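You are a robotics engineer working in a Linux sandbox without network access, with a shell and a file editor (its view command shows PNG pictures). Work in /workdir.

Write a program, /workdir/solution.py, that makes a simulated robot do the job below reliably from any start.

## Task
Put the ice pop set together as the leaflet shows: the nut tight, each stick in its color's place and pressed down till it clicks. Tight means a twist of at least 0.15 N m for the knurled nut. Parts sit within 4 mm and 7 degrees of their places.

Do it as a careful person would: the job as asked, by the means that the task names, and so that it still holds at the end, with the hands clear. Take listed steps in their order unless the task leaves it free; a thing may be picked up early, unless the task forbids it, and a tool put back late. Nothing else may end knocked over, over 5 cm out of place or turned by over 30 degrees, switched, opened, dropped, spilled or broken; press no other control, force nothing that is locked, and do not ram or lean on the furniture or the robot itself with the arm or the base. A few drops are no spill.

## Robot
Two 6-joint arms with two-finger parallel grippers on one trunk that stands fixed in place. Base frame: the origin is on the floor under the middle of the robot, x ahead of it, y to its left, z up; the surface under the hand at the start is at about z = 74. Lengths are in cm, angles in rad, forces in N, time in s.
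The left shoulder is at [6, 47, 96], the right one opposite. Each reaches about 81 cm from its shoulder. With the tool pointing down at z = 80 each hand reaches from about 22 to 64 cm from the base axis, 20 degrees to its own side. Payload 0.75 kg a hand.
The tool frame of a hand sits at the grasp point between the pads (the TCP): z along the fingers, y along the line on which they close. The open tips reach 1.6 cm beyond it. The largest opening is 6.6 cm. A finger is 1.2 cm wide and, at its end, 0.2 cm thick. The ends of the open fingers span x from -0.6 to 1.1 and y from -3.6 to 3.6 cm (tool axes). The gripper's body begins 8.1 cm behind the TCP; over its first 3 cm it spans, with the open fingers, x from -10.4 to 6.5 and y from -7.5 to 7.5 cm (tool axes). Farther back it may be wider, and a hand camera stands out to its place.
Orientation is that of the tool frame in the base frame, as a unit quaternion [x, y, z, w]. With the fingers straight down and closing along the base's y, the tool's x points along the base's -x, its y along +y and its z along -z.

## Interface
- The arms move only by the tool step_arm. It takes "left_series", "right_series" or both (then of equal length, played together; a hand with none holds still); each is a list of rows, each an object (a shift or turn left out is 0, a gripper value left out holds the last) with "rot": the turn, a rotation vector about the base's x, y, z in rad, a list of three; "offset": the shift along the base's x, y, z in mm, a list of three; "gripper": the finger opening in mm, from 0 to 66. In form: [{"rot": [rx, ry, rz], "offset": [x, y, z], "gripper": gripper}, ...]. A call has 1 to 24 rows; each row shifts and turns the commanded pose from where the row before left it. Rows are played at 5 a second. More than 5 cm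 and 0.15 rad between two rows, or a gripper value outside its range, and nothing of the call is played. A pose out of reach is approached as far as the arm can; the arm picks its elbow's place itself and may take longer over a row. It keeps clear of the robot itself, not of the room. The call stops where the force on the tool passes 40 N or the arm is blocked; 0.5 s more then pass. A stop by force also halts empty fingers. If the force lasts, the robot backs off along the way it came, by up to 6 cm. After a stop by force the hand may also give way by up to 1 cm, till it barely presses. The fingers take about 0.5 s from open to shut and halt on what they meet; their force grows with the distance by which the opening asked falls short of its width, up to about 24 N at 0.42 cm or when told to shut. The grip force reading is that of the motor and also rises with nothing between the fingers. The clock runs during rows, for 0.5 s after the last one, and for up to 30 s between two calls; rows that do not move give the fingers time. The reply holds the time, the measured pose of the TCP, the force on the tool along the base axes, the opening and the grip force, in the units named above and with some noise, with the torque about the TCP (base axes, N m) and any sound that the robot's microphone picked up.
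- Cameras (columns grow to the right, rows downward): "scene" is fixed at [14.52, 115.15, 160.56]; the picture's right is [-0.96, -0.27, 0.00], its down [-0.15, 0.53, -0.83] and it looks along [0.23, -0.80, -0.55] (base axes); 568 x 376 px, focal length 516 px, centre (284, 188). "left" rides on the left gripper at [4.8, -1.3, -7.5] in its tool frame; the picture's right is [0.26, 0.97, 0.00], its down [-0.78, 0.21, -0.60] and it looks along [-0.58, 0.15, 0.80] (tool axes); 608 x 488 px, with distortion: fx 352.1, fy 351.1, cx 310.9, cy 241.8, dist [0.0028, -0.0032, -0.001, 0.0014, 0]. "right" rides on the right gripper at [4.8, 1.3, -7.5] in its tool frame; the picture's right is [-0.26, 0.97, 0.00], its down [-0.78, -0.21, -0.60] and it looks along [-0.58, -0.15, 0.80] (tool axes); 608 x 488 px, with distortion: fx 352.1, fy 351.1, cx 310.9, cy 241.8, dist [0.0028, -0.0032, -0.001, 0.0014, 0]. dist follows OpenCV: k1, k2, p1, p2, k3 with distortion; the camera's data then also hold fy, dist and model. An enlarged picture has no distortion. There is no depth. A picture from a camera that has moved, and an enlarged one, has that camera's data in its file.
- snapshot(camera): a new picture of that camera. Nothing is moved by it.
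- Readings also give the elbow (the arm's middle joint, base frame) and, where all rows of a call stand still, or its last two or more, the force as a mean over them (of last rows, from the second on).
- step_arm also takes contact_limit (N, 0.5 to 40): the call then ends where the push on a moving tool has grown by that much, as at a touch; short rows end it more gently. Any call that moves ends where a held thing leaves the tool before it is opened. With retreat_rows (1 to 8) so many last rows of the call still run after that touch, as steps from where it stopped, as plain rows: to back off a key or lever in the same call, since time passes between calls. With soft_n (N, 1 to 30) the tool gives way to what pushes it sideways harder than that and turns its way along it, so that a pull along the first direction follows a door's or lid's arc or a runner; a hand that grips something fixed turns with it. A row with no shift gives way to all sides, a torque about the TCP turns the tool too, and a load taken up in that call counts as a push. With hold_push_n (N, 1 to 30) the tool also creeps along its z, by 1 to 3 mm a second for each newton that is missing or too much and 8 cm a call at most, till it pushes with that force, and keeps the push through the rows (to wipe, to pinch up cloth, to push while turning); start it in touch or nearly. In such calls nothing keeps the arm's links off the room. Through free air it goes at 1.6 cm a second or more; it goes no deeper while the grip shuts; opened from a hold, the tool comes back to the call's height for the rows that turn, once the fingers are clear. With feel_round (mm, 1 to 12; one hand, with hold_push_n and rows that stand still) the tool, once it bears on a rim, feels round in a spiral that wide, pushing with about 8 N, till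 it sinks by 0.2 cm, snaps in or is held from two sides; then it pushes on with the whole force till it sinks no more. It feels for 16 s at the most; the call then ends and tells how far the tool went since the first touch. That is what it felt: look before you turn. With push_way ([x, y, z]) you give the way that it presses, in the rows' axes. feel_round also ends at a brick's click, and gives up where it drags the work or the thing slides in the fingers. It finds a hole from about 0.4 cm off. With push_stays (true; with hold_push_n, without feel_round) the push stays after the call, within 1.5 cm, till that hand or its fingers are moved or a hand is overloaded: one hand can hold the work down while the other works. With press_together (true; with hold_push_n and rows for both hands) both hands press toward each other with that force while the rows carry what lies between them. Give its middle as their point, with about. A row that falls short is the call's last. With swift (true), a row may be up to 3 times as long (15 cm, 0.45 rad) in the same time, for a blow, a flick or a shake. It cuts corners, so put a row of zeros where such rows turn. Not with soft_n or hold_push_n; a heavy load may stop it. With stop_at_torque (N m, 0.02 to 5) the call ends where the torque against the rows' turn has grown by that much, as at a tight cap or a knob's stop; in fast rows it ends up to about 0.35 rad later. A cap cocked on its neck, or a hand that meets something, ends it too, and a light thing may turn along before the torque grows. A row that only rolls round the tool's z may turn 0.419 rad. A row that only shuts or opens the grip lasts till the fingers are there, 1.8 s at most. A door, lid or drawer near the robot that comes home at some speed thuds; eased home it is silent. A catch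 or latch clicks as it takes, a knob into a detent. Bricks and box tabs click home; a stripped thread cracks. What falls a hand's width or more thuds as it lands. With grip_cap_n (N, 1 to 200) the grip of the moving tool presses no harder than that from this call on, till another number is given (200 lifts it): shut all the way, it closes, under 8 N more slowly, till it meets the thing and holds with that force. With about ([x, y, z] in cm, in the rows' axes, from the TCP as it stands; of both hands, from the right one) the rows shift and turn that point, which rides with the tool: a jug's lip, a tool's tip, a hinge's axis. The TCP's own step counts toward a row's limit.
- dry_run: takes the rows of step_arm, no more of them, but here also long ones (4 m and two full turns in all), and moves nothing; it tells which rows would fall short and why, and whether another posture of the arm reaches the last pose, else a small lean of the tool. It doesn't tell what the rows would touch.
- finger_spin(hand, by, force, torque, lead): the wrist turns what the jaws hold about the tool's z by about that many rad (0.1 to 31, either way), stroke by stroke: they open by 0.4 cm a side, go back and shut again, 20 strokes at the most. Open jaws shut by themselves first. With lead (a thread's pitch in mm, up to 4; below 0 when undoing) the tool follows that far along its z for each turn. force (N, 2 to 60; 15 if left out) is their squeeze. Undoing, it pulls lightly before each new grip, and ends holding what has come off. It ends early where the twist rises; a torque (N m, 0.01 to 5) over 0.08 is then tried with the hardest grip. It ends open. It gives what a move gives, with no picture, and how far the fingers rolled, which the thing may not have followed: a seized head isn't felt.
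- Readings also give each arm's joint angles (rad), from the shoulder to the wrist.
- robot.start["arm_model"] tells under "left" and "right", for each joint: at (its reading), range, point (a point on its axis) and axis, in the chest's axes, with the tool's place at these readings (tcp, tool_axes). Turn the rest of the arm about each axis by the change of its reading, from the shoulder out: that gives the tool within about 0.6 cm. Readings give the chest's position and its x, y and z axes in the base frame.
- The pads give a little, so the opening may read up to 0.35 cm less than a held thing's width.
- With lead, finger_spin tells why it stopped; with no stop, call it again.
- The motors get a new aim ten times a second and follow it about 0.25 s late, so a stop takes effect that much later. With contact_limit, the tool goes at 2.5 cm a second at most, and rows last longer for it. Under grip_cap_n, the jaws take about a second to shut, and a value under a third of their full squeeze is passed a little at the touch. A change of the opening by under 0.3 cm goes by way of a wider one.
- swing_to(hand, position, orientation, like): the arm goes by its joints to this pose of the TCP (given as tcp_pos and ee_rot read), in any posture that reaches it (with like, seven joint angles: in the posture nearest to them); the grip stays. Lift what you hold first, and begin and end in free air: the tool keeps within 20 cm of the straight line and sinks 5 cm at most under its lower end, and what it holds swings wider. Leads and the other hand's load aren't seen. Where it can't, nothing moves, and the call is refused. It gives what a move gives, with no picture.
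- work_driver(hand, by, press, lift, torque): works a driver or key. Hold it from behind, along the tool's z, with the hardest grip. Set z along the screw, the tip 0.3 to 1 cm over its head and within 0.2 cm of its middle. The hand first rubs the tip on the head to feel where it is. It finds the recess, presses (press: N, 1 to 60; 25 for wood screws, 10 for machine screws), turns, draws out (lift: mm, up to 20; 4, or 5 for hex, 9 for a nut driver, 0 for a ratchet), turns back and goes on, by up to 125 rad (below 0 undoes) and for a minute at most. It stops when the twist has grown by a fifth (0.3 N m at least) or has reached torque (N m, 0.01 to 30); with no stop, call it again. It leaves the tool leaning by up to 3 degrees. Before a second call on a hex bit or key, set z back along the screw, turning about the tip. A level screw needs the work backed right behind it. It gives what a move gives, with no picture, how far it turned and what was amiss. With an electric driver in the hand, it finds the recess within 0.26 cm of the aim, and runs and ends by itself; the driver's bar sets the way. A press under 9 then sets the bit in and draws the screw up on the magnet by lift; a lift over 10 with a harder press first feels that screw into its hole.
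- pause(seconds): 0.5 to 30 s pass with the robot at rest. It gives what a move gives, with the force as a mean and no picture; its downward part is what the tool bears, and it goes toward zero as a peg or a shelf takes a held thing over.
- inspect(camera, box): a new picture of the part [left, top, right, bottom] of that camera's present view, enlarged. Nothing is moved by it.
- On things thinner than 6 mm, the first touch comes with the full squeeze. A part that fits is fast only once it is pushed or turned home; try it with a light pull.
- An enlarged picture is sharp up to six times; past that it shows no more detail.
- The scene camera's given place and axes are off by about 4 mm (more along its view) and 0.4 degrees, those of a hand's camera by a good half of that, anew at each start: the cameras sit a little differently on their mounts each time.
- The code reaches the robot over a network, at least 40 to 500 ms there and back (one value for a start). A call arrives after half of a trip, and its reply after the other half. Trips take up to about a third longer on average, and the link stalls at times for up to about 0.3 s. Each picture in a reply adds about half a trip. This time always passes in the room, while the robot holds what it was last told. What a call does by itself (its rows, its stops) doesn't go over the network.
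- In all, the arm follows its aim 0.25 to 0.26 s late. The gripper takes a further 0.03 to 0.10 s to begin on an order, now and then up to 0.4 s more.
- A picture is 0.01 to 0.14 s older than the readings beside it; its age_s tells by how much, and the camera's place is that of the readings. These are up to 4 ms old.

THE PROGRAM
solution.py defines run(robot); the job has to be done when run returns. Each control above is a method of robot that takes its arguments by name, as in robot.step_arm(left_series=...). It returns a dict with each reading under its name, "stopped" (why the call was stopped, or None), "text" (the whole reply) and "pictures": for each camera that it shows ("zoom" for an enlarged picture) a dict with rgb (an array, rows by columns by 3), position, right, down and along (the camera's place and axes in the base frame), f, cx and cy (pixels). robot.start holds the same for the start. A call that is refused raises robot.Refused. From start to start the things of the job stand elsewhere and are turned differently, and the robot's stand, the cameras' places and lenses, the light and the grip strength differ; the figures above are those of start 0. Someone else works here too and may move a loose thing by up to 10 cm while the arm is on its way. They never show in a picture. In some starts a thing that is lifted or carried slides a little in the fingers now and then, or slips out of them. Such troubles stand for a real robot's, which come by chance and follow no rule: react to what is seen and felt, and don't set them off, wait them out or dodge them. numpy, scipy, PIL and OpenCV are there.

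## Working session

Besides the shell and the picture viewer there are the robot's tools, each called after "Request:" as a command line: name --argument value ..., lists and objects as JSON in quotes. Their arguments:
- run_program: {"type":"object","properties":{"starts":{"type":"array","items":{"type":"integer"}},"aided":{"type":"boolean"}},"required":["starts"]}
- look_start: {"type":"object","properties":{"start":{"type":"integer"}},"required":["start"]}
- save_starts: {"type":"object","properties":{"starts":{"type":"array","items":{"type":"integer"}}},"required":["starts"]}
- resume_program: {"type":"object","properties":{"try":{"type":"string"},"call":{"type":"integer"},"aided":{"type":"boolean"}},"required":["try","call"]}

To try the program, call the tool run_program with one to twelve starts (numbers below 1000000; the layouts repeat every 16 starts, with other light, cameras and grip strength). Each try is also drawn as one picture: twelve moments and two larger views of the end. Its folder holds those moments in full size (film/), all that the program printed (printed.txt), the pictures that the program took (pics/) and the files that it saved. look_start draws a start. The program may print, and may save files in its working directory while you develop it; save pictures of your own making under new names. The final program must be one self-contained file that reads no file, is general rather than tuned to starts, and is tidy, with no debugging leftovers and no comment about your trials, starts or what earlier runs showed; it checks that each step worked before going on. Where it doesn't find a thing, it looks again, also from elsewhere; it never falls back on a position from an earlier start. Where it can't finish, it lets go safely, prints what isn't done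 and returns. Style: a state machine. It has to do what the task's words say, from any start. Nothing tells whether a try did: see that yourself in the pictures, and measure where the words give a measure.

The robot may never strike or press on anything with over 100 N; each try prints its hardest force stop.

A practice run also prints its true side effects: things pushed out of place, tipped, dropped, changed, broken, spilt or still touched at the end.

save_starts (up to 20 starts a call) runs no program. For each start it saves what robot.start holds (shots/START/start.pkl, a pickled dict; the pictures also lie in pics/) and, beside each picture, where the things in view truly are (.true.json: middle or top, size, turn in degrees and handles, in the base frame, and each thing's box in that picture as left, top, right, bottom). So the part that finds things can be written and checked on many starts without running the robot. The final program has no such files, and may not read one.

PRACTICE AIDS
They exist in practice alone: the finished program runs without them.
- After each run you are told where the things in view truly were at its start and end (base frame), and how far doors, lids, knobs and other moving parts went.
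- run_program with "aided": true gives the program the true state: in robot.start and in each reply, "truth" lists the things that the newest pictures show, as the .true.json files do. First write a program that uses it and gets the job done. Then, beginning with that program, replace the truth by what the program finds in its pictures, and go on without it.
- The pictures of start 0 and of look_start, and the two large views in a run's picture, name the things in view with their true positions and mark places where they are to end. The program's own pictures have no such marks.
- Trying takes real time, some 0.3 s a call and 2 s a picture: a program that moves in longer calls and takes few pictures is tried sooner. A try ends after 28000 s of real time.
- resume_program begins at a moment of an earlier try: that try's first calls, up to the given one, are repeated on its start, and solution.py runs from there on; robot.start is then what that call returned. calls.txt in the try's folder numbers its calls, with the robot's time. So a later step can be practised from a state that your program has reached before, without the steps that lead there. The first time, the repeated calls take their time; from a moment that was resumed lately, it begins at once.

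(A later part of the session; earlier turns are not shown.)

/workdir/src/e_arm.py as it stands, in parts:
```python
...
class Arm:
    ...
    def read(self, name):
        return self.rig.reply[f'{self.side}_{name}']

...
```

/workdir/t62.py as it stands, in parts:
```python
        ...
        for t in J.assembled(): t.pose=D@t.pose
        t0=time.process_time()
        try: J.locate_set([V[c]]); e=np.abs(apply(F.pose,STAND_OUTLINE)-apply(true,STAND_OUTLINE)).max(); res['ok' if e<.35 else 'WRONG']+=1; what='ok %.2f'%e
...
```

```bash
cd /workdir && export OMP_NUM_THREADS=1 && python - <<'EOF'
s=open('t62.py').read()
s=s.replace("        t0=time.process_time()","        th+= [k[2][0] for k in K if k[1]=='load' and k[0]==c]\n        t0=time.process_time()")
open('t62.py','w').write(s)
EOF
grep -n "locate frame" runs/026_start52/trace.txt | cut -c1-140; (timeout 500 python t62.py 025_start41 > /tmp/a.txt 2>&1 &) ; timeout 500 python t62.py 026_start52 026_start55; cat /tmp/a.txt; cat src/g_fit.py
```

```text
54:[114] locate frame 0.85 87.01 [-0.03  0.03  0.01  0.   -0.01 -0.  ]
62:[133] locate frame 0.77 79.57 [ 0.05 -0.02 -0.06  0.08  0.06  0.  ]
93:[199] locate frame 0.71 74.18 [ 0.04 -0.06  0.13  0.01 -0.   -0.  ]
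98:[206] locate frame 0.71 72.56 [ 0.   -0.07  0.03  0.01  0.03 -0.  ]
103:[214] locate frame 0.72 72.53 [ 0.04 -0.06 -0.01  0.01 -0.01 -0.  ]
109:[226] locate frame 0.68 61.04 [ 0.1  -0.05 -0.11 -0.12  0.04  0.  ]
111:[237] locate frame 0.75 41.87 [-0.11 -0.02 -0.56  0.12  0.08 -0.  ]
113:[245] locate frame 0.74 40.21 [-0.1  -0.01 -0.38  0.01 -0.01 -0.  ]
115:[254] locate frame 0.75 40.41 [-0.11 -0.01 -0.16  0.15 -0.03 -0.  ]
117:[265] locate frame 0.75 38.89 [-0.12  0.02  0.15 -0.01  0.01 -0.  ]
119:[274] locate frame 0.76 42.14 [-0.05 -0.   -0.03  0.09  0.03 -0.01]
123:[281] locate frame 0.73 72.59 [-0.07  0.03  0.05  0.11  0.08  0.01]
125:[286] locate frame 0.73 64.74 [ 0.07  0.   -0.12 -0.06 -0.02  0.  ]
133:[317] locate frame 0.76 39.93 [ 0.11 -0.09  0.41  0.06 -0.    0.02]
144:[341] locate frame 0.72 28.89 [ 0.07  0.08 -0.44  0.02  0.03  0.04]
155:[362] locate frame 0.74 46.29 [ 0.   -0.04  0.13 -0.04 -0.05 -0.02]
166:[383] locate frame 0.64 58.38 [ 0.06  0.03  0.08  0.06  0.02 -0.04]
177:[406] locate frame 0.78 31.43 [ 0.24 -0.11  0.05 -0.07  0.01  0.05]
188:[426] locate frame 0.73 17.77 [ 0.01  0.3  -0.07  0.05 -0.02 -0.04]
204:[462] locate frame 0.66 7.56 [0.13 0.22 0.4  0.02 0.04 0.06]
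220:[495] locate frame 0.74 19.13 [-0.3   0.08 -0.05  0.02 -0.01  0.01]
235:[531] locate frame 0.66 14.32 [-0.3   0.31  0.28 -0.08  0.07  0.01]
249:[565] locate frame 0.74 42.10 [-0.38 -0.09  0.06  0.05 -0.14  0.02]
264:[603] locate frame 0.69 17.80 [-0.53  0.12  0.27  0.01  0.07  0.02]
278:[639] locate frame 0.51 21.85 [-0.36  0.39 -0.2  -0.12 -0.02  0.  ]
284:[654] locate frame 0.67 180.15 [-0.1   0.56 -0.32  0.02  0.07 -0.08]
   639 STICKS ok 0.13 recorded score 0.00 view 0 8.5s
026_start52 {'ok': 24}
   427 MOLDS ok 0.05 recorded score 0.00 view 0 6.2s
026_start55 {'ok': 24}
# ---------------------------------------------------------------- fitting shapes to pictures

class Thing:
    """A shape at a pose in the base frame."""

    def __init__(self, shape, T, colour=None):
        self.name, self.shape, self.pose, self.colour = NAMES[shape], shape, T, colour
        self.score = self.in_view = 0.

    def at(self, T):
        return Thing(self.shape, T, self.colour)

    @property
    def middle(self):
        return apply(self.pose, self.shape.middle)

    def hides(self, eye, points):
        rays = points - eye
        near = norm(np.cross(rays, self.middle - eye), axis=1) < self.shape.radius * norm(rays, axis=1)
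        if near.any():
            back = inv(self.pose)
            near[near] = self.shape.hides(apply(back, eye), apply(back, points[near]))
        return near


class Edges:
    """The steps in a picture that lie across a thing's edges, within some reach of where they are expected."""

    def __init__(self, view, thing, reach, others):
        self.view = view
        shape, C = thing.shape, view.pose
        to_camera = inv(C) @ thing.pose
        index, _ = shape.seen_edges(inv(to_camera)[:3, 3], thing.colour is None)
        local = apply(to_camera, shape.point[index])
        index = index[view.sees(view.pixels(local)) & (local[:, 2] > 1)]
        for other in others:
            index = index[~other.hides(C[:3, 3], apply(thing.pose, shape.point[index]) * .995 + C[:3, 3] * .005)]
        self.points = shape.point[index]
        if len(index) < 6:
            self.points = self.points[:0]
            return
        local = apply(to_camera, self.points)
        pixels = view.pixels(local)
        self.zoom = view.f / local[:, 2]

        def in_picture(directions):
            return (view.pixels(local + directions @ to_camera[:3, :3].T * .001) - pixels) / .001

        along = in_picture(shape.tangent[index])
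        stretch = norm(along, axis=1) + 1e-9
        along /= stretch[:, None]
        self.normal = along[:, ::-1] * [1, -1]
        outward = (self.normal * in_picture(shape.face_a[index] + shape.face_b[index])).sum(1)
        self.normal[outward < 0] *= -1
        self.weight = shape.length[index] * np.minimum(stretch / self.zoom, 1)
        span = int(np.clip(reach * np.median(self.zoom), 4, 70))
        steps = np.arange(-span - 2, span + 3)
        line = pixels[:, None] + steps[:, None] * self.normal[:, None]
        a, b = (view.sample(view.smooth, line + side * along[:, None]) for side in (1, -1))
        slope = norm((a + b)[:, 2:] - (a + b)[:, :-2], axis=2) / 4
        before, here, after = slope[:, :-2], slope[:, 1:-1], slope[:, 2:]
        clean = (np.maximum(here - norm(a - b, axis=2)[:, 2:-2] / 2, 0) / (3.5 if shape in (STICK, NUT) else 6)) ** 1.5
        strength = clean / (clean + 1) * ((here > before) & (here >= after) & view.sees(line[:, 2:-2]))
        if thing.colour:
            tint = view.sample(view.tint(thing.colour), line) / 255
            inner, outer = ndimage.maximum_filter1d(tint, 3)[:, :-4], ndimage.minimum_filter1d(tint, 5)[:, 4:]
            strength *= np.clip((inner - outer) / .4, .4 * inner, 1)
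        offset = steps[2:-2] + np.clip((before - after) / (2 * (before + after - 2 * here) - 1e-6), -.5, .5)
        best = np.argsort(-strength, axis=1)[:, :5]
        self.strength = np.take_along_axis(strength, best, 1)
        self.found = np.take_along_axis(offset, best, 1) + (pixels * self.normal).sum(1, keepdims=True)

    def expected(self, to_camera):
        return (self.view.pixels(apply(to_camera, self.points)) * self.normal).sum(1)

    def match(self, T, slack):
        """For each edge point: the step nearby, how well it matches and the spread of its place in pixels."""
        spread = np.hypot(slack * self.zoom, 1.)
        expected = self.expected(inv(self.view.pose) @ T)
        off = self.found - expected[:, None]
        likely = self.strength * np.exp(-.5 * (off / spread[:, None]) ** 2)
        return expected + (likely ** 2 * off).sum(1) / ((likely ** 2).sum(1) + 1e-9), likely.max(1), spread

    def equations(self, T, slack, pivot):
        """Normal equations for a turn about the pivot and a shift, along the base's axes."""
        found, likely, spread = self.match(T, slack)
        C = self.view.pose
        local = apply(inv(C) @ T, self.points)
        pull = np.c_[self.normal, -(self.normal * local[:, :2]).sum(1) / local[:, 2]] * self.zoom[:, None] @ C[:3, :3].T
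        J = np.c_[np.cross(apply(T, self.points) - pivot, pull), pull]
        w = likely * self.weight / spread ** 2 * min(2., 60 / self.weight.sum())
        return J.T @ (J * w[:, None]), J.T @ (w * (found - self.expected(inv(C) @ T)))


def edges_of(thing, views, reach, others=()):
    return [e for e in (Edges(view, thing, reach, others) for view in views) if len(e.points)]


def freedom(tilt=20., yaw=20., level=3., height=3.):
    """How far a fit may stray from its first guess: in degrees and cm."""
    return np.array([tilt * DEG, tilt * DEG, yaw * DEG, level, level, height])


FREE, RESTING = freedom(), freedom(tilt=.3, height=.06)


def fit(thing, views, reach, free=FREE, others=(), axes=np.eye(3), riders=()):
    """The thing moved to where its edges match the views best, with the share that matches as its score.

    Riders are things, each with its pose on this one, whose edges count too.
    """
    thing, anchor = thing.at(thing.pose), thing.pose @ pose(None, thing.shape.middle)
    both = np.kron(np.eye(2), axes)
    prior = both @ np.diag(free ** -2.) @ both.T
    while True:
        group = {thing: np.eye(4), **{rider.at(thing.pose @ on): on for rider, on in riders}}
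        edges = {part: edges_of(part, views, reach, [t for t in (*others, *group) if t is not part]) for part in group}
        for slack in np.geomspace(reach / 2, reach / 5, 5):
            centred = thing.pose @ pose(None, thing.shape.middle)
            sums = [e.equations(thing.pose @ on, slack, thing.middle) for part, on in group.items()
                    for e in edges[part]]
            step = np.linalg.solve(prior + sum(H for H, _ in sums),
                                   prior @ delta(centred, anchor) + sum(b for _, b in sums))
            thing.pose = moved(centred, step) @ pose(None, -thing.shape.middle)
        if reach < .3:
            break
        reach = max(reach / 2, .25)
    rate(thing, edges[thing])
    return thing


def rate(thing, edges):
    """Notes how much of the thing's edges is in view, in cm, and which share of them the pictures bear out."""
    thing.in_view = sum(e.weight.sum() for e in edges)
    thing.score = sum(e.match(thing.pose, .07)[1] @ e.weight for e in edges) / (thing.in_view + 1.)
    return thing.score


def views_of(point, views, count):
    """The nearest views that have this point in sight."""
    seeing = [v for v in views if v.sees(v.project(point[None]))[0] and (point - v.pose[:3, 3]) @ v.pose[:3, 2] > 1]
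    return sorted(seeing, key=lambda v: norm(v.pose[:3, 3] - point))[:count]
```

```bash
cd /workdir; cat /tmp/a.txt; cat src/a_geo.py src/b_shape.py src/c_parts.py src/d_kin.py | grep -v '#DEBUG$'
```

```text
   618 STICKS ok 0.10 recorded score 0.00 view 0 7.2s
   743 STICKS ok 0.04 recorded score 0.00 view 0 9.6s
025_start41 {'ok': 28}
"""Puts the ice pop set together: stand, frame, nut, molds, sticks.

Lengths are in cm, angles in rad and poses are 4x4 matrices in the base frame.
"""
import collections
import enum
import functools
import itertools

import cv2
import numpy as np
from scipy import ndimage, sparse, spatial

# ---------------------------------------------------------------- geometry

EX, EY, EZ = np.eye(3)
DEG = np.pi / 180
norm = np.linalg.norm


def unit(v):
    return np.asarray(v, float) / max(norm(v), 1e-12)


def rot(vector):
    return cv2.Rodrigues(np.asarray(vector, float))[0]


def rotvec(matrix):
    return cv2.Rodrigues(np.ascontiguousarray(matrix[:3, :3]))[0].ravel()


def pose(rotation=None, position=(0, 0, 0)):
    T = np.eye(4)
    if rotation is not None:
        T[:3, :3] = rotation
    T[:3, 3] = position
    return T


def shift(x=0., y=0., z=0.):
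    return pose(None, (x, y, z))


def turn(vector):
    return pose(rot(vector))


def inv(T):
    return pose(T[:3, :3].T, -T[:3, :3].T @ T[:3, 3])


def apply(T, points):
    return np.asarray(points, float) @ T[:3, :3].T + T[:3, 3]


def delta(A, B):
    """The turn and the shift, along the outer frame's axes, that lead from A to B."""
    return np.r_[rotvec(B[:3, :3] @ A[:3, :3].T), B[:3, 3] - A[:3, 3]]


def moved(T, step):
    return pose(rot(step[:3]) @ T[:3, :3], T[:3, 3] + step[3:])


def angle_between(a, b):
    return float(np.arccos(np.clip(unit(a) @ unit(b), -1, 1)))


def heading(v):
    return float(np.arctan2(v[1], v[0]))


def level(x, y, z, yaw):
    return pose(rot(EZ * yaw), (x, y, z))


def righted(T):
    """A pose that is nearly upright, made exactly so."""
    return level(*T[:3, 3], heading(T[:3, 0])) if T[2, 2] > .99 else T


# ---------------------------------------------------------------- shapes of the parts

def ring(a, b, r, z, x=0., y=0., n=4):
    """A level rounded rectangle with half sizes a, b and corner radius r."""
    r = min(r, a - .01, b - .01)
    points = []
    for k, (sx, sy) in enumerate(((1, 1), (-1, 1), (-1, -1), (1, -1))):
        for t in np.linspace(k, k + 1, n + 1) * np.pi / 2:
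            points.append((x + sx * (a - r) + r * np.cos(t), y + sy * (b - r) + r * np.sin(t), z))
    return np.array(points)


def disc(r, z, x=0., y=0., n=20):
    t = np.arange(n) * 2 * np.pi / n
    return np.c_[x + r * np.cos(t), y + r * np.sin(t), np.full(n, z)]


def slab(a, b, r, z0, z1, x=0., y=0.):
    return [ring(a, b, r, z0, x, y), ring(a, b, r, z1, x, y)]


def tongue(a, b, r, root, end):
    """A plate of half width a and half thickness b that runs along z and has a rounded end."""
    s = np.sign(end - root)
    t = np.linspace(0, np.pi / 2, 5)
    side = np.c_[np.r_[a, a - r + r * np.cos(t)], np.r_[root, end - s * r * (1 - np.sin(t))]]
    outline = np.vstack([side, side[::-1] * [-1, 1]])
    return [np.c_[outline[:, 0], np.full(len(outline), y), outline[:, 1]] for y in (-b, b)]


class Shape:
    """Convex solids, each lofted through rings, with openings in their top faces.

    It keeps points along all edges, and tells which of them a camera sees.
    """

    def __init__(self, solids, openings=(), spacing=.3):
        self.corners, self.planes, self.openings, samples = [], [], list(openings), []
        for index, rings in enumerate(solids):
            self._add_solid(np.array(rings), index, samples, spacing)
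        for index, outline, _ in self.openings:
            for p, q in zip(outline, np.roll(outline, -1, 0)):
                self._add_edge(samples, p, q, EZ, unit(np.cross(EZ, q - p)), index, spacing, True)
        (self.point, self.tangent, self.face_a, self.face_b, self.solid, self.length,
         self.is_opening) = map(np.array, zip(*samples))
        self.sharp = np.einsum('ij,ij->i', self.face_a, self.face_b) < .5
        self.middle = (self.point.min(0) + self.point.max(0)) / 2
        self.half = self.point.max(0) - self.middle
        self.radius = norm(self.point - self.middle, axis=1).max()
        self.cloud = self.point[np.unique(np.round(self.point / .8), axis=0, return_index=True)[1]]

    def _add_solid(self, rings, index, samples, spacing):
        middle = rings.mean((0, 1))

        def outward(p, u, v):
            normal = unit(np.cross(u, v))
            return normal if normal @ (p - middle) > 0 else -normal

        count = rings.shape[1]
        after = np.roll(rings, -1, 1)
        ends = [outward(r[0], r[count // 3] - r[0], r[2 * count // 3] - r[0]) for r in rings[[0, -1]]]
        sides = [[outward(p, q - p, up - p) for p, q, up in zip(rings[k], after[k], rings[k + 1])]
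                 for k in range(len(rings) - 1)]
        faces = [[ends[0]] * count] + sides + [[ends[1]] * count]
        planes = [np.r_[n, n @ r[0]] for n, r in zip(ends, rings[[0, -1]])]
        for k, j in itertools.product(range(len(rings)), range(count)):
            self._add_edge(samples, rings[k, j], after[k, j], faces[k][j], faces[k + 1][j], index, spacing)
            if k < len(sides):
                self._add_edge(samples, rings[k, j], rings[k + 1, j], sides[k][j - 1], sides[k][j], index, spacing)
                planes.append(np.r_[sides[k][j], sides[k][j] @ rings[k, j]])
        self.corners.append(rings.reshape(-1, 3))
        self.planes.append(np.array(planes))

    @staticmethod
    def _add_edge(samples, p, q, face_a, face_b, index, spacing, opening=False):
        length = norm(q - p)
        count = max(1, round(length / spacing))
        if length > .03:
            for t in (np.arange(count) + .5) / count:
                samples.append((p + t * (q - p), unit(q - p), face_a, face_b, index, length / count, opening))

    def distance(self, points, hollow=False):
        """About how far points in the shape's frame lie outside it; if hollow, its openings count as outside."""
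        each = [(points @ planes[:, :3].T - planes[:, 3]).max(1) for planes in self.planes]
        for solid, outline, _ in self.openings if hollow else ():
            low, high = outline[:, :2].min(0), outline[:, :2].max(0)
            each[solid] = np.maximum(each[solid], np.minimum(points[:, :2] - low, high - points[:, :2]).min(1))
        return np.min(each, axis=0)

    def hides(self, eye, points, own=None):
        """Which points lie behind this shape for the eye; all in the shape's frame."""
        hidden = np.zeros(len(points), bool)
        rays = points - eye
        for index, planes in enumerate(self.planes):
            rate = rays @ planes[:, :3].T
            rate[np.abs(rate) < 1e-9] = 1e-9
            t = (planes[:, 3] - planes[:, :3] @ eye) / rate
            enter = np.where(rate < 0, t, 0).max(1)
            hit = enter < np.where(rate > 0, t, 1).min(1).clip(None, 1) - 1e-4
            if own is not None:
                hit &= own != index
            for solid, outline, through in self.openings:
                if solid == index and through and hit.any():
                    heights = self.corners[index][:, 2]
                    hit &= ~(self._passes(eye, rays, outline, heights.min())
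                             & self._passes(eye, rays, outline, heights.max()))
            hidden |= hit
        return hidden

    @staticmethod
    def _passes(eye, rays, outline, z):
        at = eye[:2] + rays[:, :2] * np.minimum((z - eye[2]) / (rays[:, 2:] + 1e-9), 1)
        low, high = outline[:, :2].min(0), outline[:, :2].max(0)
        return (np.abs((2 * at - low - high) / (high - low - .1)) ** 4).sum(1) < 1

    def seen_edges(self, eye, creases):
        """Indices of the edge points that an eye in the shape's frame sees, and which are on its outline."""
        look = eye - self.point
        a = np.einsum('ij,ij->i', look, self.face_a) > 0
        b = np.einsum('ij,ij->i', look, self.face_b) > 0
        chosen = np.where(self.is_opening, a & creases, (a != b) | (a & self.sharp & creases))
        index = np.flatnonzero(chosen)
        out = self.face_a[index] + self.face_b[index]
        points = self.point[index] + .02 * out
        if not creases:
            points = eye + (points - eye) * 3
        index = index[~self.hides(eye, points, self.solid[index])]
        return index, (a != b)[index]


POST_X, POST_TOP, PIN_TOP, STUD_TOP = 8.8, 7.1, 8., 8.7
FRAME_THICK, FLANGE_Z, MOLD_TOP, NUT_TOP = .5, 5.9, 8.75, 1.68
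HANDLE_END, BLADE_END = 4.15, -5.38
SLOTS = [(x, y) for y in (3.6, -3.6) for x in (-6.6, 0., 6.6)]

STAND_OUTLINE = ring(11.5, 6.2, 1.6, 0)
STAND = Shape([slab(11.5, 6.2, 1.6, 0, .9)]
              + [[disc(1.05, .9, x), disc(.8, 1.5, x)] for x in (-POST_X, 0, POST_X)]
              + [[disc(.8, 1.3, x), disc(.8, POST_TOP, x)] for x in (-POST_X, 0, POST_X)]
              + [[disc(r, z, x, n=12) for r, z in ((.3, POST_TOP), (.3, top - .2), (.16, top))]
                 for x, top in ((-POST_X, PIN_TOP), (0, STUD_TOP), (POST_X, PIN_TOP))], spacing=.4)
FRAME = Shape([slab(11.24, 5.82, 1.25, 0, FRAME_THICK)]
              + [slab(.25, 1.67, .1, FRAME_THICK, 2.5, x) for x in (-10.95, 10.95)],
              [(0, ring(2.36, 1.36, .8, FRAME_THICK, x, y), True) for x, y in SLOTS]
              + [(0, disc(.37, FRAME_THICK, x, n=12), True) for x in (-POST_X, 0, POST_X)], spacing=.4)
MOLD = Shape([[ring(1.8, .72, .55, 0), ring(1.95, .95, .72, .35), ring(2.29, 1.31, .8, FLANGE_Z)],
              slab(2.66, 1.66, 1., FLANGE_Z, 6.2), slab(2.31, 1.31, .82, 6.2, MOLD_TOP)],
             [(2, ring(1.98, .98, .59, MOLD_TOP), False)])
STICK = Shape([slab(2.58, 1.58, .94, 0, .35), tongue(.97, .55, .68, .35, HANDLE_END),
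               slab(1.88, .88, .55, -.48, 0), tongue(.52, .15, .48, -.48, BLADE_END)], spacing=.25)
NUT = Shape([[disc(.77, 0), disc(1.18, .27), disc(1.155, NUT_TOP)]], spacing=.2)
STUD = Shape([[disc(r, z, n=12) for r, z in ((.29, -.4), (.29, .95), (.2, 1.1))]], spacing=.1)
MOLD_BOARD = Shape([slab(12.2, 13.5, 1., 0, .5), slab(11.1, 5.9, 1., .5, 3., 0, -7.1)],
                   [(1, ring(2.3, 1.25, .75, 3., x, y), False) for x in (-7.2, 0, 7.2) for y in (-4.05, -10.05)],
                   spacing=.6)
STICK_BOARD = Shape([slab(11., 9., 1., 0, .5), slab(10.5, 5., .8, 5.5, 6.5, 0, 3.4)]
                    + [slab(.3, 4.8, .2, .5, 5.5, x, 3.4) for x in (-9.6, 9.6)],
                    [(1, ring(.65, .25, .05, 6.5, x, y, 1), False) for x in (-7.2, 0, 7.2) for y in (.4, 6.4)],
                    spacing=.6)
NAMES = {STAND: 'stand', FRAME: 'frame', MOLD: 'mold', STICK: 'stick', NUT: 'nut', STUD: 'stud',
         MOLD_BOARD: 'mold board', STICK_BOARD: 'stick board'}


# ---------------------------------------------------------------- kinematics

JOINTS = [0, 1, 3, 4, 5, 6]


class Linkage:
    """One arm's geometry. Joint angles count as on the right arm; the left arm's readings are mirrored."""

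    def __init__(self, start, side):
        model = start['arm_model'][side]
        self.signs = np.ones(6) if side == 'right' else np.array([-1., 1, 1, -1, 1, -1])
        shoulder, elbow, wrist = np.array(model['point'])[[1, 3, 5]]
        self.shoulder, self.foot = shoulder + start['chest position'], np.eye(3)
        self.upper, self.fore = norm(elbow - shoulder), norm(wrist - elbow)
        self.hand = norm(model['tcp'] - wrist)
        ahead = rot(EZ * self.signs[0] * model['at'][0])[:, 0]
        self.crook = np.arctan2((elbow - shoulder) @ ahead, (elbow - shoulder)[2]) - model['at'][1]
        self.low, self.high = np.array(model['range'])[JOINTS].T

    def chain(self, q):
        """The tool's pose, the joints' axes and a point on each axis."""
        base = self.foot @ rot(EZ * q[0])
        elbow = self.shoulder + base @ rot(EY * (q[1] + self.crook)) @ EZ * self.upper
        fore = base @ rot(EY * (q[1] + q[2]))
        wrist = elbow + fore[:, 2] * self.fore
        rolled = fore @ rot(EZ * q[3])
        tool = rolled @ rot(EY * q[4]) @ rot(EZ * q[5])
        axes = np.array([base[:, 2], base[:, 1], base[:, 1], fore[:, 2], rolled[:, 1], tool[:, 2]])
        points = np.array([self.shoulder, self.shoulder, elbow, wrist, wrist, wrist])
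        return pose(tool, wrist + tool[:, 2] * self.hand), axes, points

    def forward(self, q):
        return self.chain(q)[0]

    def inverse(self, T):
        """Joint angles with the elbow up and the wrist bent down; None when the pose is too far."""
        reach = (T[:3, 3] - T[:3, 2] * self.hand - self.shoulder) @ self.foot
        cosine = (reach @ reach - self.upper ** 2 - self.fore ** 2) / (2 * self.upper * self.fore)
        if abs(cosine) > 1:
            return None
        bend = np.arccos(cosine)
        lean = (np.arctan2(norm(reach[:2]), reach[2])
                - np.arctan2(self.fore * np.sin(bend), self.upper + self.fore * cosine))
        waist = heading(reach)
        W = (self.foot @ rot(EZ * waist) @ rot(EY * (lean + bend))).T @ T[:3, :3]
        return np.array([waist, lean - self.crook, bend + self.crook, np.arctan2(W[1, 2], W[0, 2]),
                         np.arccos(np.clip(W[2, 2], -1, 1)), np.arctan2(W[2, 1], -W[2, 0])])

    def slack(self, q):
        """How far the posture is from a joint's end, from a stretched elbow and from a straight wrist."""
        if q is None:
            return -1.
        return min((q - self.low).min(), (self.high - q).min(),
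                   (q[2] - self.crook - .2) * .6, (q[4] - .08) / 2, 2.4 - abs(q[3]))
```

```bash
cd /workdir && cat src/e_arm.py src/f_view.py src/h_calib.py | grep -v '#DEBUG$'
```

```text
# ---------------------------------------------------------------- moving the arms

FRICTION_BAND = np.array([2.5, 16., 6.5, 2.5, 3.5, 3.]) / 1000
WIDEST, LEAST_SLACK = 6.6, .015
SHOULDER, ELBOW = 1, 2


class Trouble(Exception):
    """A step did not work; the state machine decides what to do about it."""


class Arm:
    """Moves one arm in true poses: it allows for the joints' offsets, their sag and their friction."""

    def __init__(self, rig, side):
        self.rig, self.side = rig, side
        self.nominal, self.link = Linkage(rig.reply, side), Linkage(rig.reply, side)
        self.errors, self.gray = np.zeros(18), np.array([.05, -.13])
        self.held = self.in_hand = self.taken_from = None
        self.lose_aim()

    def adopt(self, errors):
        """Takes on six joint offsets, the camera's turn and shift on its mount, and those of the arm's foot."""
        self.errors = errors
        self.link.foot, self.link.shoulder = rot(errors[12:15]), self.nominal.shoulder + errors[15:]

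    def read(self, name):
        return self.rig.reply[f'{self.side}_{name}']

    @property
    def motors(self):
        return np.array(self.read('joint angles'))[JOINTS] * self.link.signs

    @property
    def q(self):
        return self.motors + self.errors[:6]

    @property
    def tool(self):
        return self.link.forward(self.q)

    @property
    def opening(self):
        return self.read('gripper_width')

    def sag(self, q):
        T, axes, points = self.link.chain(q)

        def lever(joint, start, end):
            return axes[joint] @ np.cross(end - start, -EZ)

        upper, fore = lever(1, points[1], points[2]), lever(1, points[2], points[3])
        hand = [lever(j, points[3], T[:3, 3]) for j in range(6)]
        return np.array([0, .7 * upper + .33 * fore + .15 * hand[1], .22 * fore,
                         .36 * hand[3], .36 * hand[4], 0]) / 1000

    def solve(self, T):
        q = self.link.inverse(T)
        if self.link.slack(q) < -.05:
            raise Trouble(f'the {self.side} arm cannot reach that pose')
        return q

    def reaches(self, *poses, slack=.08):
        return all(self.link.slack(self.link.inverse(T)) > slack for T in poses)

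    def path(self, start, goal, pace):
        """Postures from one to another, eased at both ends; the TCP goes straight and a load stays level if it can."""
        A, B = self.link.forward(start), self.link.forward(goal)

        def by_joints(t):
            return start + (goal - start) * t

        def straight(t, levelling=0.):
            R = self.link.forward(by_joints(t))[:3, :3]
            up = R @ (A[2, :3] * (1 - t) + B[2, :3] * t)
            R = rot(unit(np.cross(up, EZ)) * angle_between(up, EZ) * levelling) @ R
            return self.link.inverse(pose(R, A[:3, 3] * (1 - t) + B[:3, 3] * t))

        probes = np.linspace(0, 1, 13)
        for at in (functools.partial(straight, levelling=1.), straight, by_joints):
            if all(self.link.slack(at(t)) > -.02 and np.abs(at(t) - by_joints(t)).max() < .9 for t in probes):
                break
        poses = [self.link.forward(at(t)) for t in probes]
        steps = np.array([delta(a, b) for a, b in zip(poses, poses[1:])])
        size = len(steps) * max(norm(steps[:, 3:], axis=1).max() / pace, norm(steps[:, :3], axis=1).max() / .135)
        speeds = np.ones(int(size) + 1) if size < 1.5 else np.r_[.4, np.ones(int(size) + 1), .4]
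        return [at(t) for t in np.cumsum(speeds) / speeds.sum()]

    def rows(self, postures):
        """The rows that lead through these true postures."""
        rows, before = [], self.q
        for q in postures:
            self.way = np.where(np.abs(q - before) > .0012, np.sign(q - before), self.way)
            before = np.where(np.abs(q - before) > .0012, q, before)
            rows += self.rows_to(q - self.errors[:6] - self.sag(q) + self.way * FRICTION_BAND + self.bias)
        return rows

    def rows_to(self, command):
        aim = self.nominal.forward(command)
        step = delta(self.aim, aim)
        self.aim = aim
        count = int(max(norm(step[:3]) / .149, norm(step[3:]) / 4.95)) + 1
        return [{'rot': (step[:3] / count).tolist(), 'offset': (step[3:] * 10 / count).tolist()}
                for _ in range(count)]

    def lose_aim(self):
        self.aim, self.aim_known = self.nominal.forward(self.motors - self.sag(self.motors)), False
        self.way, self.bias = np.zeros(6), np.zeros(6)

    def find_aim(self):
        """Gives the arm an absolute aim again after a call that has left it unknown; in free air only."""
        self.lose_aim()
        v = rotvec(self.aim)
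        self.rig.call('swing_to', hand=self.side, position=self.aim[:3, 3].tolist(),
                      orientation=np.r_[unit(v) * np.sin(norm(v) / 2), np.cos(norm(v) / 2)].tolist(),
                      like=list(self.read('joint angles')))
        self.aim_known = True

    def route(self, poses, pace):
        postures = [self.q]
        for T in poses:
            postures += self.path(postures[-1], self.solve(T), pace)
        return postures[1:]

    def move(self, *poses, pace=4., opening=None, **options):
        rows = self.rows(self.route(poses, pace)) + [{}]
        if opening is not None:
            rows[len(rows) // 2]['gripper'] = opening * 10
        return self.rig.play({self: rows}, **options)

    def settle(self, goal, point=(0, 0, 0), tolerance=.08, tries=4):
        """Trims the pose in free air till a point of the tool is in place; one stiff joint rests if it can."""
        target = apply(goal, point)
        for attempt in range(tries + 1):
            T, axes, pivots = self.link.chain(self.q)
            spot = apply(T, point)
            error = np.r_[delta(T, goal)[:3], target - spot]
            if attempt == tries or (norm(error[3:] * [1, 1, .6]) < tolerance and norm(error[:3]) < 1.5 * DEG):
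                return
            pushed = -unit(error[3:]) @ self.read('ft_force') > 20
            if norm(error[3:]) > (.4 if pushed else 1.3 if attempt else 3.):
                raise Trouble(f'the {self.side} hand is held back')
            jacobian = np.c_[axes, np.cross(axes, spot - pivots)].T
            stretched = self.q[ELBOW] - self.link.crook < .55
            for lever, idle in ((3., ELBOW if stretched else SHOULDER), (10., None)):
                weight = np.repeat([lever, 1.], 3)
                weighted = jacobian * weight[:, None] * (np.arange(6) != idle)
                step = np.linalg.solve(weighted.T @ weighted + np.eye(6) * (.08 * lever) ** 2,
                                       weighted.T @ (error * weight))
                if norm((jacobian @ step - error)[:3]) < 1. * DEG:
                    break
            way = np.where(np.abs(step) > .001, np.sign(step), self.way)
            command = self.nominal.inverse(self.aim) + step + .8 * (way - self.way) * FRICTION_BAND
            self.bias = command - (self.motors + step - self.sag(self.q) + way * FRICTION_BAND)
            self.way = way
            self.rig.play({self: self.rows_to(command) + [{}]})

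    def nudge(self, steps):
        """Shifts the aim by these steps; against something fixed this sets the push."""
        self.aim = pose(None, np.sum(steps, axis=0)) @ self.aim
        self.rig.play({self: [{'offset': (step * 10).tolist()} for step in steps]})

    def bear_down(self, force):
        """Lowers the aim till the hand presses with this force."""
        self.move(pose(None, self.downward * .5) @ self.tool, pace=.4)
        for _ in range(6):
            if self.push > force:
                break
            self.nudge([self.downward * .3])

    def ease_off(self):
        self.move(self.tool)

    @property
    def push(self):
        return self.read('ft_force')[2]

    @property
    def downward(self):
        """The shift of the aim that gives a push straight down; the soft joints would let the hand creep outward."""
        return -EZ - .25 * unit((self.tool[:3, 3] - self.link.shoulder) * [1, 1, 0])

    def roll(self, angle, sinking=0., **options):
        """Turns the last joint while the aim sinks, and tells whether it got all the way."""
        count = int(abs(angle) / .4) + 1
        rows = [{'rot': (self.aim[:3, 2] * angle / count).tolist()}] * count
        for third in (2, 1) if sinking else ():
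            rows.insert(count * third // 3, {'offset': [0, 0, -sinking * 5]})
        self.aim = shift(z=-sinking) @ self.aim @ turn(EZ * angle)
        return not self.rig.play({self: rows}, may_stop=True, **options)['stopped']

    @property
    def twist(self):
        """The torque with which the load resists a roll forward."""
        return -np.dot(self.read('moment'), self.tool[:3, 2])

    def grip(self, opening, **options):
        self.rig.play({self: [{'gripper': opening * 10}]}, **options)
        return self.opening

    def look(self):
        return View(self.rig.call('snapshot', camera=self.side)['pictures'][self.side], self)


class Rig:
    """The robot with both arms, and its newest readings."""

    def __init__(self, robot):
        self.robot, self.reply, self.snapped = robot, dict(robot.start), False
        self.left, self.right = Arm(self, 'left'), Arm(self, 'right')
        self.arms = (self.left, self.right)

    def call(self, name, **arguments):
        reply = getattr(self.robot, name)(**arguments)
        self.reply.update(reply)
        self.snapped |= any(line.startswith('heard') and 'snap' in line for line in reply['text'].splitlines())
        return reply

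    def play(self, rows, may_stop=False, **options):
        count = max(map(len, rows.values()))
        for first in range(0, count, 24):
            series = {f'{arm.side}_series': (r + [{}] * (count - len(r)))[first:first + 24] for arm, r in rows.items()}
            reply = self.call('step_arm', **series, **options)
            for arm in self.arms:
                if reply['stopped'] or f'{arm.side} hand out of reach' in reply['text']:
                    arm.lose_aim()
            if reply['stopped']:
                if may_stop:
                    break
                raise Trouble(reply['stopped'])
        return reply


# ---------------------------------------------------------------- cameras

TABLE, FINGER_TIP = 74., 1.6
FINGER = [[[(.5, 0., 1.6), (.5, .22, 1.6), (-.5, .22, 1.6), (-.5, 0., 1.6)],
           [(2.4, 1.08, -8.), (2.4, 4.6, -8.), (-3.7, 4.6, -8.), (-3.7, 1.08, -8.)]],
          [[(1.6, .65, -3.9), (2.55, .75, -4.7), (3., .9, -5.9), (2.9, 1., -7.2), (1.6, 1., -7.2)],
           [(1.6, 3.4, -3.9), (2.55, 3.7, -4.7), (3., 4.2, -5.9), (2.9, 4.6, -7.2), (1.6, 4.6, -7.2)]]]
# Ranges of the angle around gray in the plane of log(R/G) and log(B/G), in degrees.
HUES = {'pink': (4, 38), 'purple': (39, 80), 'blue': (100, 165), 'wood': (-85, -42)}


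def finger_solids(opening):
    return [(np.array(solid) + [0, opening / 2, 0]) * [1, side, 1] for solid in FINGER for side in (1, -1)]


def downward(position, yaw=0., lean=0., toward=None):
    """A tool pose with the fingers down and the camera looking along yaw; it may lean toward a heading."""
    tip = rot(rot(EZ * (yaw if toward is None else toward)) @ -EY * lean)
    return pose(tip @ rot(EZ * yaw) @ np.diag([-1., 1, -1]), position)


class View:
    """A picture without distortion; its pose follows the newest calibration of its camera."""

    def __init__(self, picture, arm):
        self.arm = arm
        self.posed, self.place = None, None
        self.f, self.centre = picture['f'], np.array([picture['cx'], picture['cy']])
        rgb = np.ascontiguousarray(picture['rgb'], np.uint8)
        if 'dist' in picture:
            lens, ideal = ([[self.f, 0, self.centre[0]], [0, fy, self.centre[1]], [0, 0, 1]]
                           for fy in (picture.get('fy', self.f), self.f))
            rgb = cv2.undistort(rgb, np.array(lens), np.array(picture['dist'], float), None, np.array(ideal))
        self.rgb, self.size = rgb, np.array(rgb.shape[1::-1])
        u, _, vt = np.linalg.svd(np.array([picture['right'], picture['down'], picture['along']]).T)
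        self.given = pose(u @ vt, picture['position'])
        self.clear = np.zeros(rgb.shape[:2], np.uint8)
        self.clear[3:-3, 3:-3] = 1
        self.cache = {}
        self.motors, self.opening = arm.motors, arm.opening
        self.mount = inv(arm.nominal.forward(self.motors)) @ self.given
        self.mask_fingers()

    @property
    @functools.lru_cache(12)
    def smooth(self):
        return cv2.GaussianBlur(self.rgb.astype(np.float32), (0, 0), .8)

    @property
    def pose(self):
        if self.posed is not self.arm.errors:
            self.posed, self.place = self.arm.errors, self.tool @ moved(self.mount, self.arm.errors[6:12])
        return self.place

    @property
    def tool(self):
        return self.arm.link.forward(self.motors + self.arm.errors[:6])

    def mask_fingers(self):
        covered = np.zeros_like(self.clear)
        for solid in finger_solids(self.opening):
            corners = apply(inv(moved(self.mount, self.arm.errors[6:12])), solid.reshape(-1, 3))
            cv2.fillConvexPoly(covered, cv2.convexHull(self.pixels(corners).astype(np.int32)), 1)
        self.clear[3:-3, 3:-3] = 1 - cv2.dilate(covered, np.ones((11, 11)))[3:-3, 3:-3]

    def pixels(self, local):
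        return local[..., :2] / np.maximum(local[..., 2:], .2) * self.f + self.centre

    def project(self, points):
        return self.pixels(apply(inv(self.pose), points))

    def rays(self, pixels):
        """Unit rays in the camera's own axes."""
        rays = np.c_[(np.reshape(pixels, (-1, 2)) - self.centre) / self.f, np.ones(np.size(pixels) // 2)]
        return rays / norm(rays, axis=1, keepdims=True)

    def on_level(self, pixels, z):
        C = self.pose
        rays = self.rays(pixels) @ C[:3, :3].T
        return C[:3, 3] + rays * (z - C[2, 3]) / np.minimum(rays[:, 2:], -1e-3)

    @staticmethod
    def sample(image, pixels, how=cv2.INTER_LINEAR):
        grid = np.clip(pixels, -1e4, 1e4).astype(np.float32)
        values = cv2.remap(image, grid.reshape(len(grid), -1, 2), None, how)
        return values.reshape(pixels.shape[:-1] + image.shape[2:])

    def sees(self, pixels):
        return self.sample(self.clear, pixels, cv2.INTER_NEAREST) > 0 if len(pixels) else np.zeros(0, bool)

    def chroma(self):
        log = np.log(self.smooth + 4)
        return log[..., [0, 2]] - log[..., [1]] - self.arm.gray.astype(np.float32)

    def tint(self, colour):
        """How much each pixel is of this colour, from 0 to 255."""
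        if colour not in self.cache:
            chroma = self.chroma()
            vivid, hue = norm(chroma, axis=2), np.arctan2(chroma[..., 1], chroma[..., 0]) / DEG
            low, high = HUES[colour]
            share = np.clip((vivid - .15) / .3, 0, 1) * np.clip(np.minimum(hue - low, high - hue) / 8 + .5, 0, 1)
            self.cache[colour] = (share * 255).astype(np.uint8)
        return self.cache[colour]


def around_shoulder(arm, bearing, distance, height, spin=0., lean=0., sway=0.):
    """A tool pose by its bearing (positive outward) and distance from the arm's shoulder."""
    s = np.sign(arm.link.shoulder[1])
    x, y, _ = arm.link.shoulder + rot(EZ * s * bearing) @ EX * distance
    return downward((x, y, TABLE + height), s * (bearing + spin), lean, s * (bearing + sway))


def survey_poses(arm):
    """Tool poses from which a hand sees its half of the table, from many sides."""
    return [around_shoulder(arm, *spot) for spot in (
        (.55, 32, 28, 0., -.2), (0., 28, 30, .2, -.25), (-.5, 32, 27, .1, -.25, .8), (-1., 42, 29, .7, -.25, .6),
        (-1.08, 50, 26, -.3, -.1), (-.75, 46, 29, -1.2, .3, 1.4), (-.25, 44, 27, -1.5, .3, 1.6),
        (.3, 44, 29, -1.5, .3, 1.5), (.15, 56, 27, -2.6, .45, .4), (-.35, 58, 28, -2.5, .5, .5),
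        (-.75, 60, 26, -2.2, .55, .5), (-.95, 60, 27, -1., .5, .3), (-.85, 58, 28, 1.5, .5, -.5),
        (-.95, 58, 26, 2.6, .45, -.3), (-.55, 58, 28, 2.6, .5, -.3), (-.6, 44, 26, 1.6, .3, -1.5),
        (-.05, 46, 29, 1.5, .3, -1.4), (.45, 54, 27, 2.4, .45, -.5), (-.6, 45, 28, .2, .2))]


# ---------------------------------------------------------------- calibration

def features(view, cell=.11):
    """Spots of texture, described as seen from straight above: their rays and descriptors."""
    middle = view.on_level(view.centre, TABLE)[0, :2]
    middle = view.pose[:2, 3] + np.clip(middle - view.pose[:2, 3], -25, 25)
    steps = np.arange(-36, 36, cell)
    x, y = np.meshgrid(middle[0] + steps, middle[1] + steps)
    pixels = view.project(np.dstack([x, y, np.full(x.shape, TABLE + 1)]))
    flat = view.sample(cv2.cvtColor(view.rgb, cv2.COLOR_RGB2GRAY), pixels)
    sift = cv2.SIFT_create(900, contrastThreshold=.02)
    found = sift.detect(flat, cv2.erode(view.sees(pixels).astype(np.uint8), np.ones((9, 9))))
    spots = [cv2.KeyPoint(*pt, size, 0, 0, octave)
             for pt, size, octave in sorted({(k.pt, k.size, k.octave) for k in found})
             if size < 16]
    if not spots:
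        return np.zeros((0, 3)), np.zeros((0, 128), np.float32)
    spots, described = sift.compute(flat, spots)
    places = np.array([k.pt for k in spots]) * cell + middle + steps[0] - cell / 4
    rays = view.rays(view.project(np.c_[places, np.full(len(places), TABLE + 1)]))
    return rays, np.sqrt(described / (described.sum(1, keepdims=True) + 1e-6))


def meeting(origin_a, ray_a, origin_b, ray_b):
    """For pairs of rays: the angle by which they miss each other, and the height where they pass."""
    base = origin_b - origin_a
    across = np.cross(ray_a, ray_b)
    normal_a, normal_b = np.cross(base, ray_a), np.cross(base, ray_b)
    miss = (base * across).sum(-1) / np.sqrt((normal_a ** 2 + normal_b ** 2).sum(-1) + 1e-9)
    depth = (normal_b * across).sum(-1) / ((across ** 2).sum(-1) + 1e-9)
    return miss, origin_a[..., 2] + depth * ray_a[..., 2]


def robust_fit(residuals, x, spread, scales):
    """Gauss-Newton steps with a loss of shrinking scale that ignores outliers, and a Gaussian prior around zero."""
    for scale in scales:
        r = residuals(x)
        J = np.array([(residuals(x + step) - r) for step in np.diag(spread * 1e-3)]).T * 1e3
        w = scale ** 2 / (scale ** 2 + r ** 2) ** 2
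        x = x - spread * np.linalg.solve(J.T @ (J * w[:, None]) + np.eye(len(x)), J.T @ (w * r) + x / spread)
    return x


class Calibration:
    """Finds the joints' offsets and the cameras' seats from what several views share."""
    SPREAD = np.tile(np.r_[np.array([.6, .6, .6, 2, 2, 2, .2, .2, .2]) * DEG, .25, .25, .3,
                           np.array([.4, .4, .01]) * DEG, .25, .25, .25], 2)

    def __init__(self, views, arms):
        self.views, self.arms = views, arms
        rays, self.described = zip(*map(features, views))
        self.first = np.cumsum([0] + [len(r) for r in rays])
        self.owner, self.local = np.repeat(np.arange(len(views)), np.diff(self.first)), np.vstack(rays)
        self.x, self.used, self.track = np.zeros(36), None, None

    def adopt(self, x):
        self.x = x[:36]
        for arm, errors in zip(self.arms, self.x.reshape(2, 18)):
            arm.adopt(errors)

    def lines(self, index):
        poses = np.array([view.pose for view in self.views])[self.owner[index]]
        return poses[:, :3, 3], np.einsum('nij,nj->ni', poses[:, :3, :3], self.local[index])

    def matches(self, gate):
        origin, ray = self.lines(np.arange(len(self.local)))
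        pairs = []
        for i, j in itertools.combinations([k for k, d in enumerate(self.described) if len(d) > 3], 2):
            alike, i, j = self.described[i] @ self.described[j].T, self.first[i], self.first[j]
            a, b = np.nonzero(alike > .9)
            miss, z = meeting(origin[i], ray[a + i], origin[j], ray[b + j])
            near = (np.abs(miss) < gate) & (z > TABLE - 150 * gate) & (z < TABLE + 28)
            a, b = a[near], b[near]
            gated = np.full(alike.shape, .9, np.float32)
            gated[a, b] = alike[a, b]
            rival = np.maximum(np.partition(gated[a], -2, 1)[:, -2], np.partition(gated[:, b], -2, 0)[-2])
            sure = 1 - alike[a, b] < .6 * (1 - rival)
            pairs.append(np.c_[a[sure] + i, b[sure] + j])
        return np.vstack(pairs)

    def crossings(self):
        """Where the rays of each spot cross, and by how much each ray misses that point."""
        origin, ray = self.lines(self.used)
        across, count = np.eye(3) - ray[:, :, None] * ray[:, None], self.track.max() + 1
        A, b = np.tile(np.eye(3) * 1e-9, (count, 1, 1)), np.zeros((count, 3, 1))
        np.add.at(A, self.track, across)
        np.add.at(b, self.track, across @ origin[:, :, None])
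        points = np.linalg.solve(A, b)[..., 0]
        seen = points[self.track] - origin
        return points, seen / norm(seen, axis=1, keepdims=True) - ray

    def by_texture(self):
        def pair_misses(x):
            self.adopt(x)
            return meeting(*self.lines(pairs[:, 0]), *self.lines(pairs[:, 1]))[0]

        def track_misses(x):
            self.adopt(x)
            return self.crossings()[1].ravel()

        pairs = self.matches(.07)
        self.adopt(robust_fit(pair_misses, self.x, self.SPREAD, np.geomspace(.06, .003, 10)))
        pairs = self.matches(.005)
        self.used, ends = np.unique(pairs, return_inverse=True)
        graph = sparse.coo_matrix((np.ones(len(pairs)), ends.reshape(-1, 2).T), (len(self.used),) * 2)
        self.track = sparse.csgraph.connected_components(graph, directed=False)[1]
        self.adopt(robust_fit(track_misses, self.x, self.SPREAD, np.geomspace(.005, .002, 5)))

    def by_shapes(self, things, freedoms):
        """Refines it with things of known shape, each about the pose that it has to rest in."""
        rest, spread = [thing.pose for thing in things], np.r_[self.SPREAD, np.ravel(freedoms)]

        def misses(x):
            self.adopt(x)
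            for thing, T, step in zip(things, rest, x[36:].reshape(-1, 6)):
                thing.pose = moved(T, step)
            return np.concatenate([self.crossings()[1].ravel()] + [
                ((found - e.expected(inv(e.view.pose) @ thing.pose)) / e.view.f)[likely > .3][::3]
                for thing, e, (found, likely, _) in matched])

        x = np.r_[self.x, np.zeros(6 * len(things))]
        for reach in (.8, .5, .3, .3):
            matched = [(thing, e, e.match(thing.pose, reach / 2.5)) for thing in things for e in edges_of(
                thing, views_of(thing.middle, self.views, 20), reach, [t for t in things if t is not thing])]
            x = robust_fit(misses, x, spread, [reach / 60, reach / 100])
            misses(x)
```

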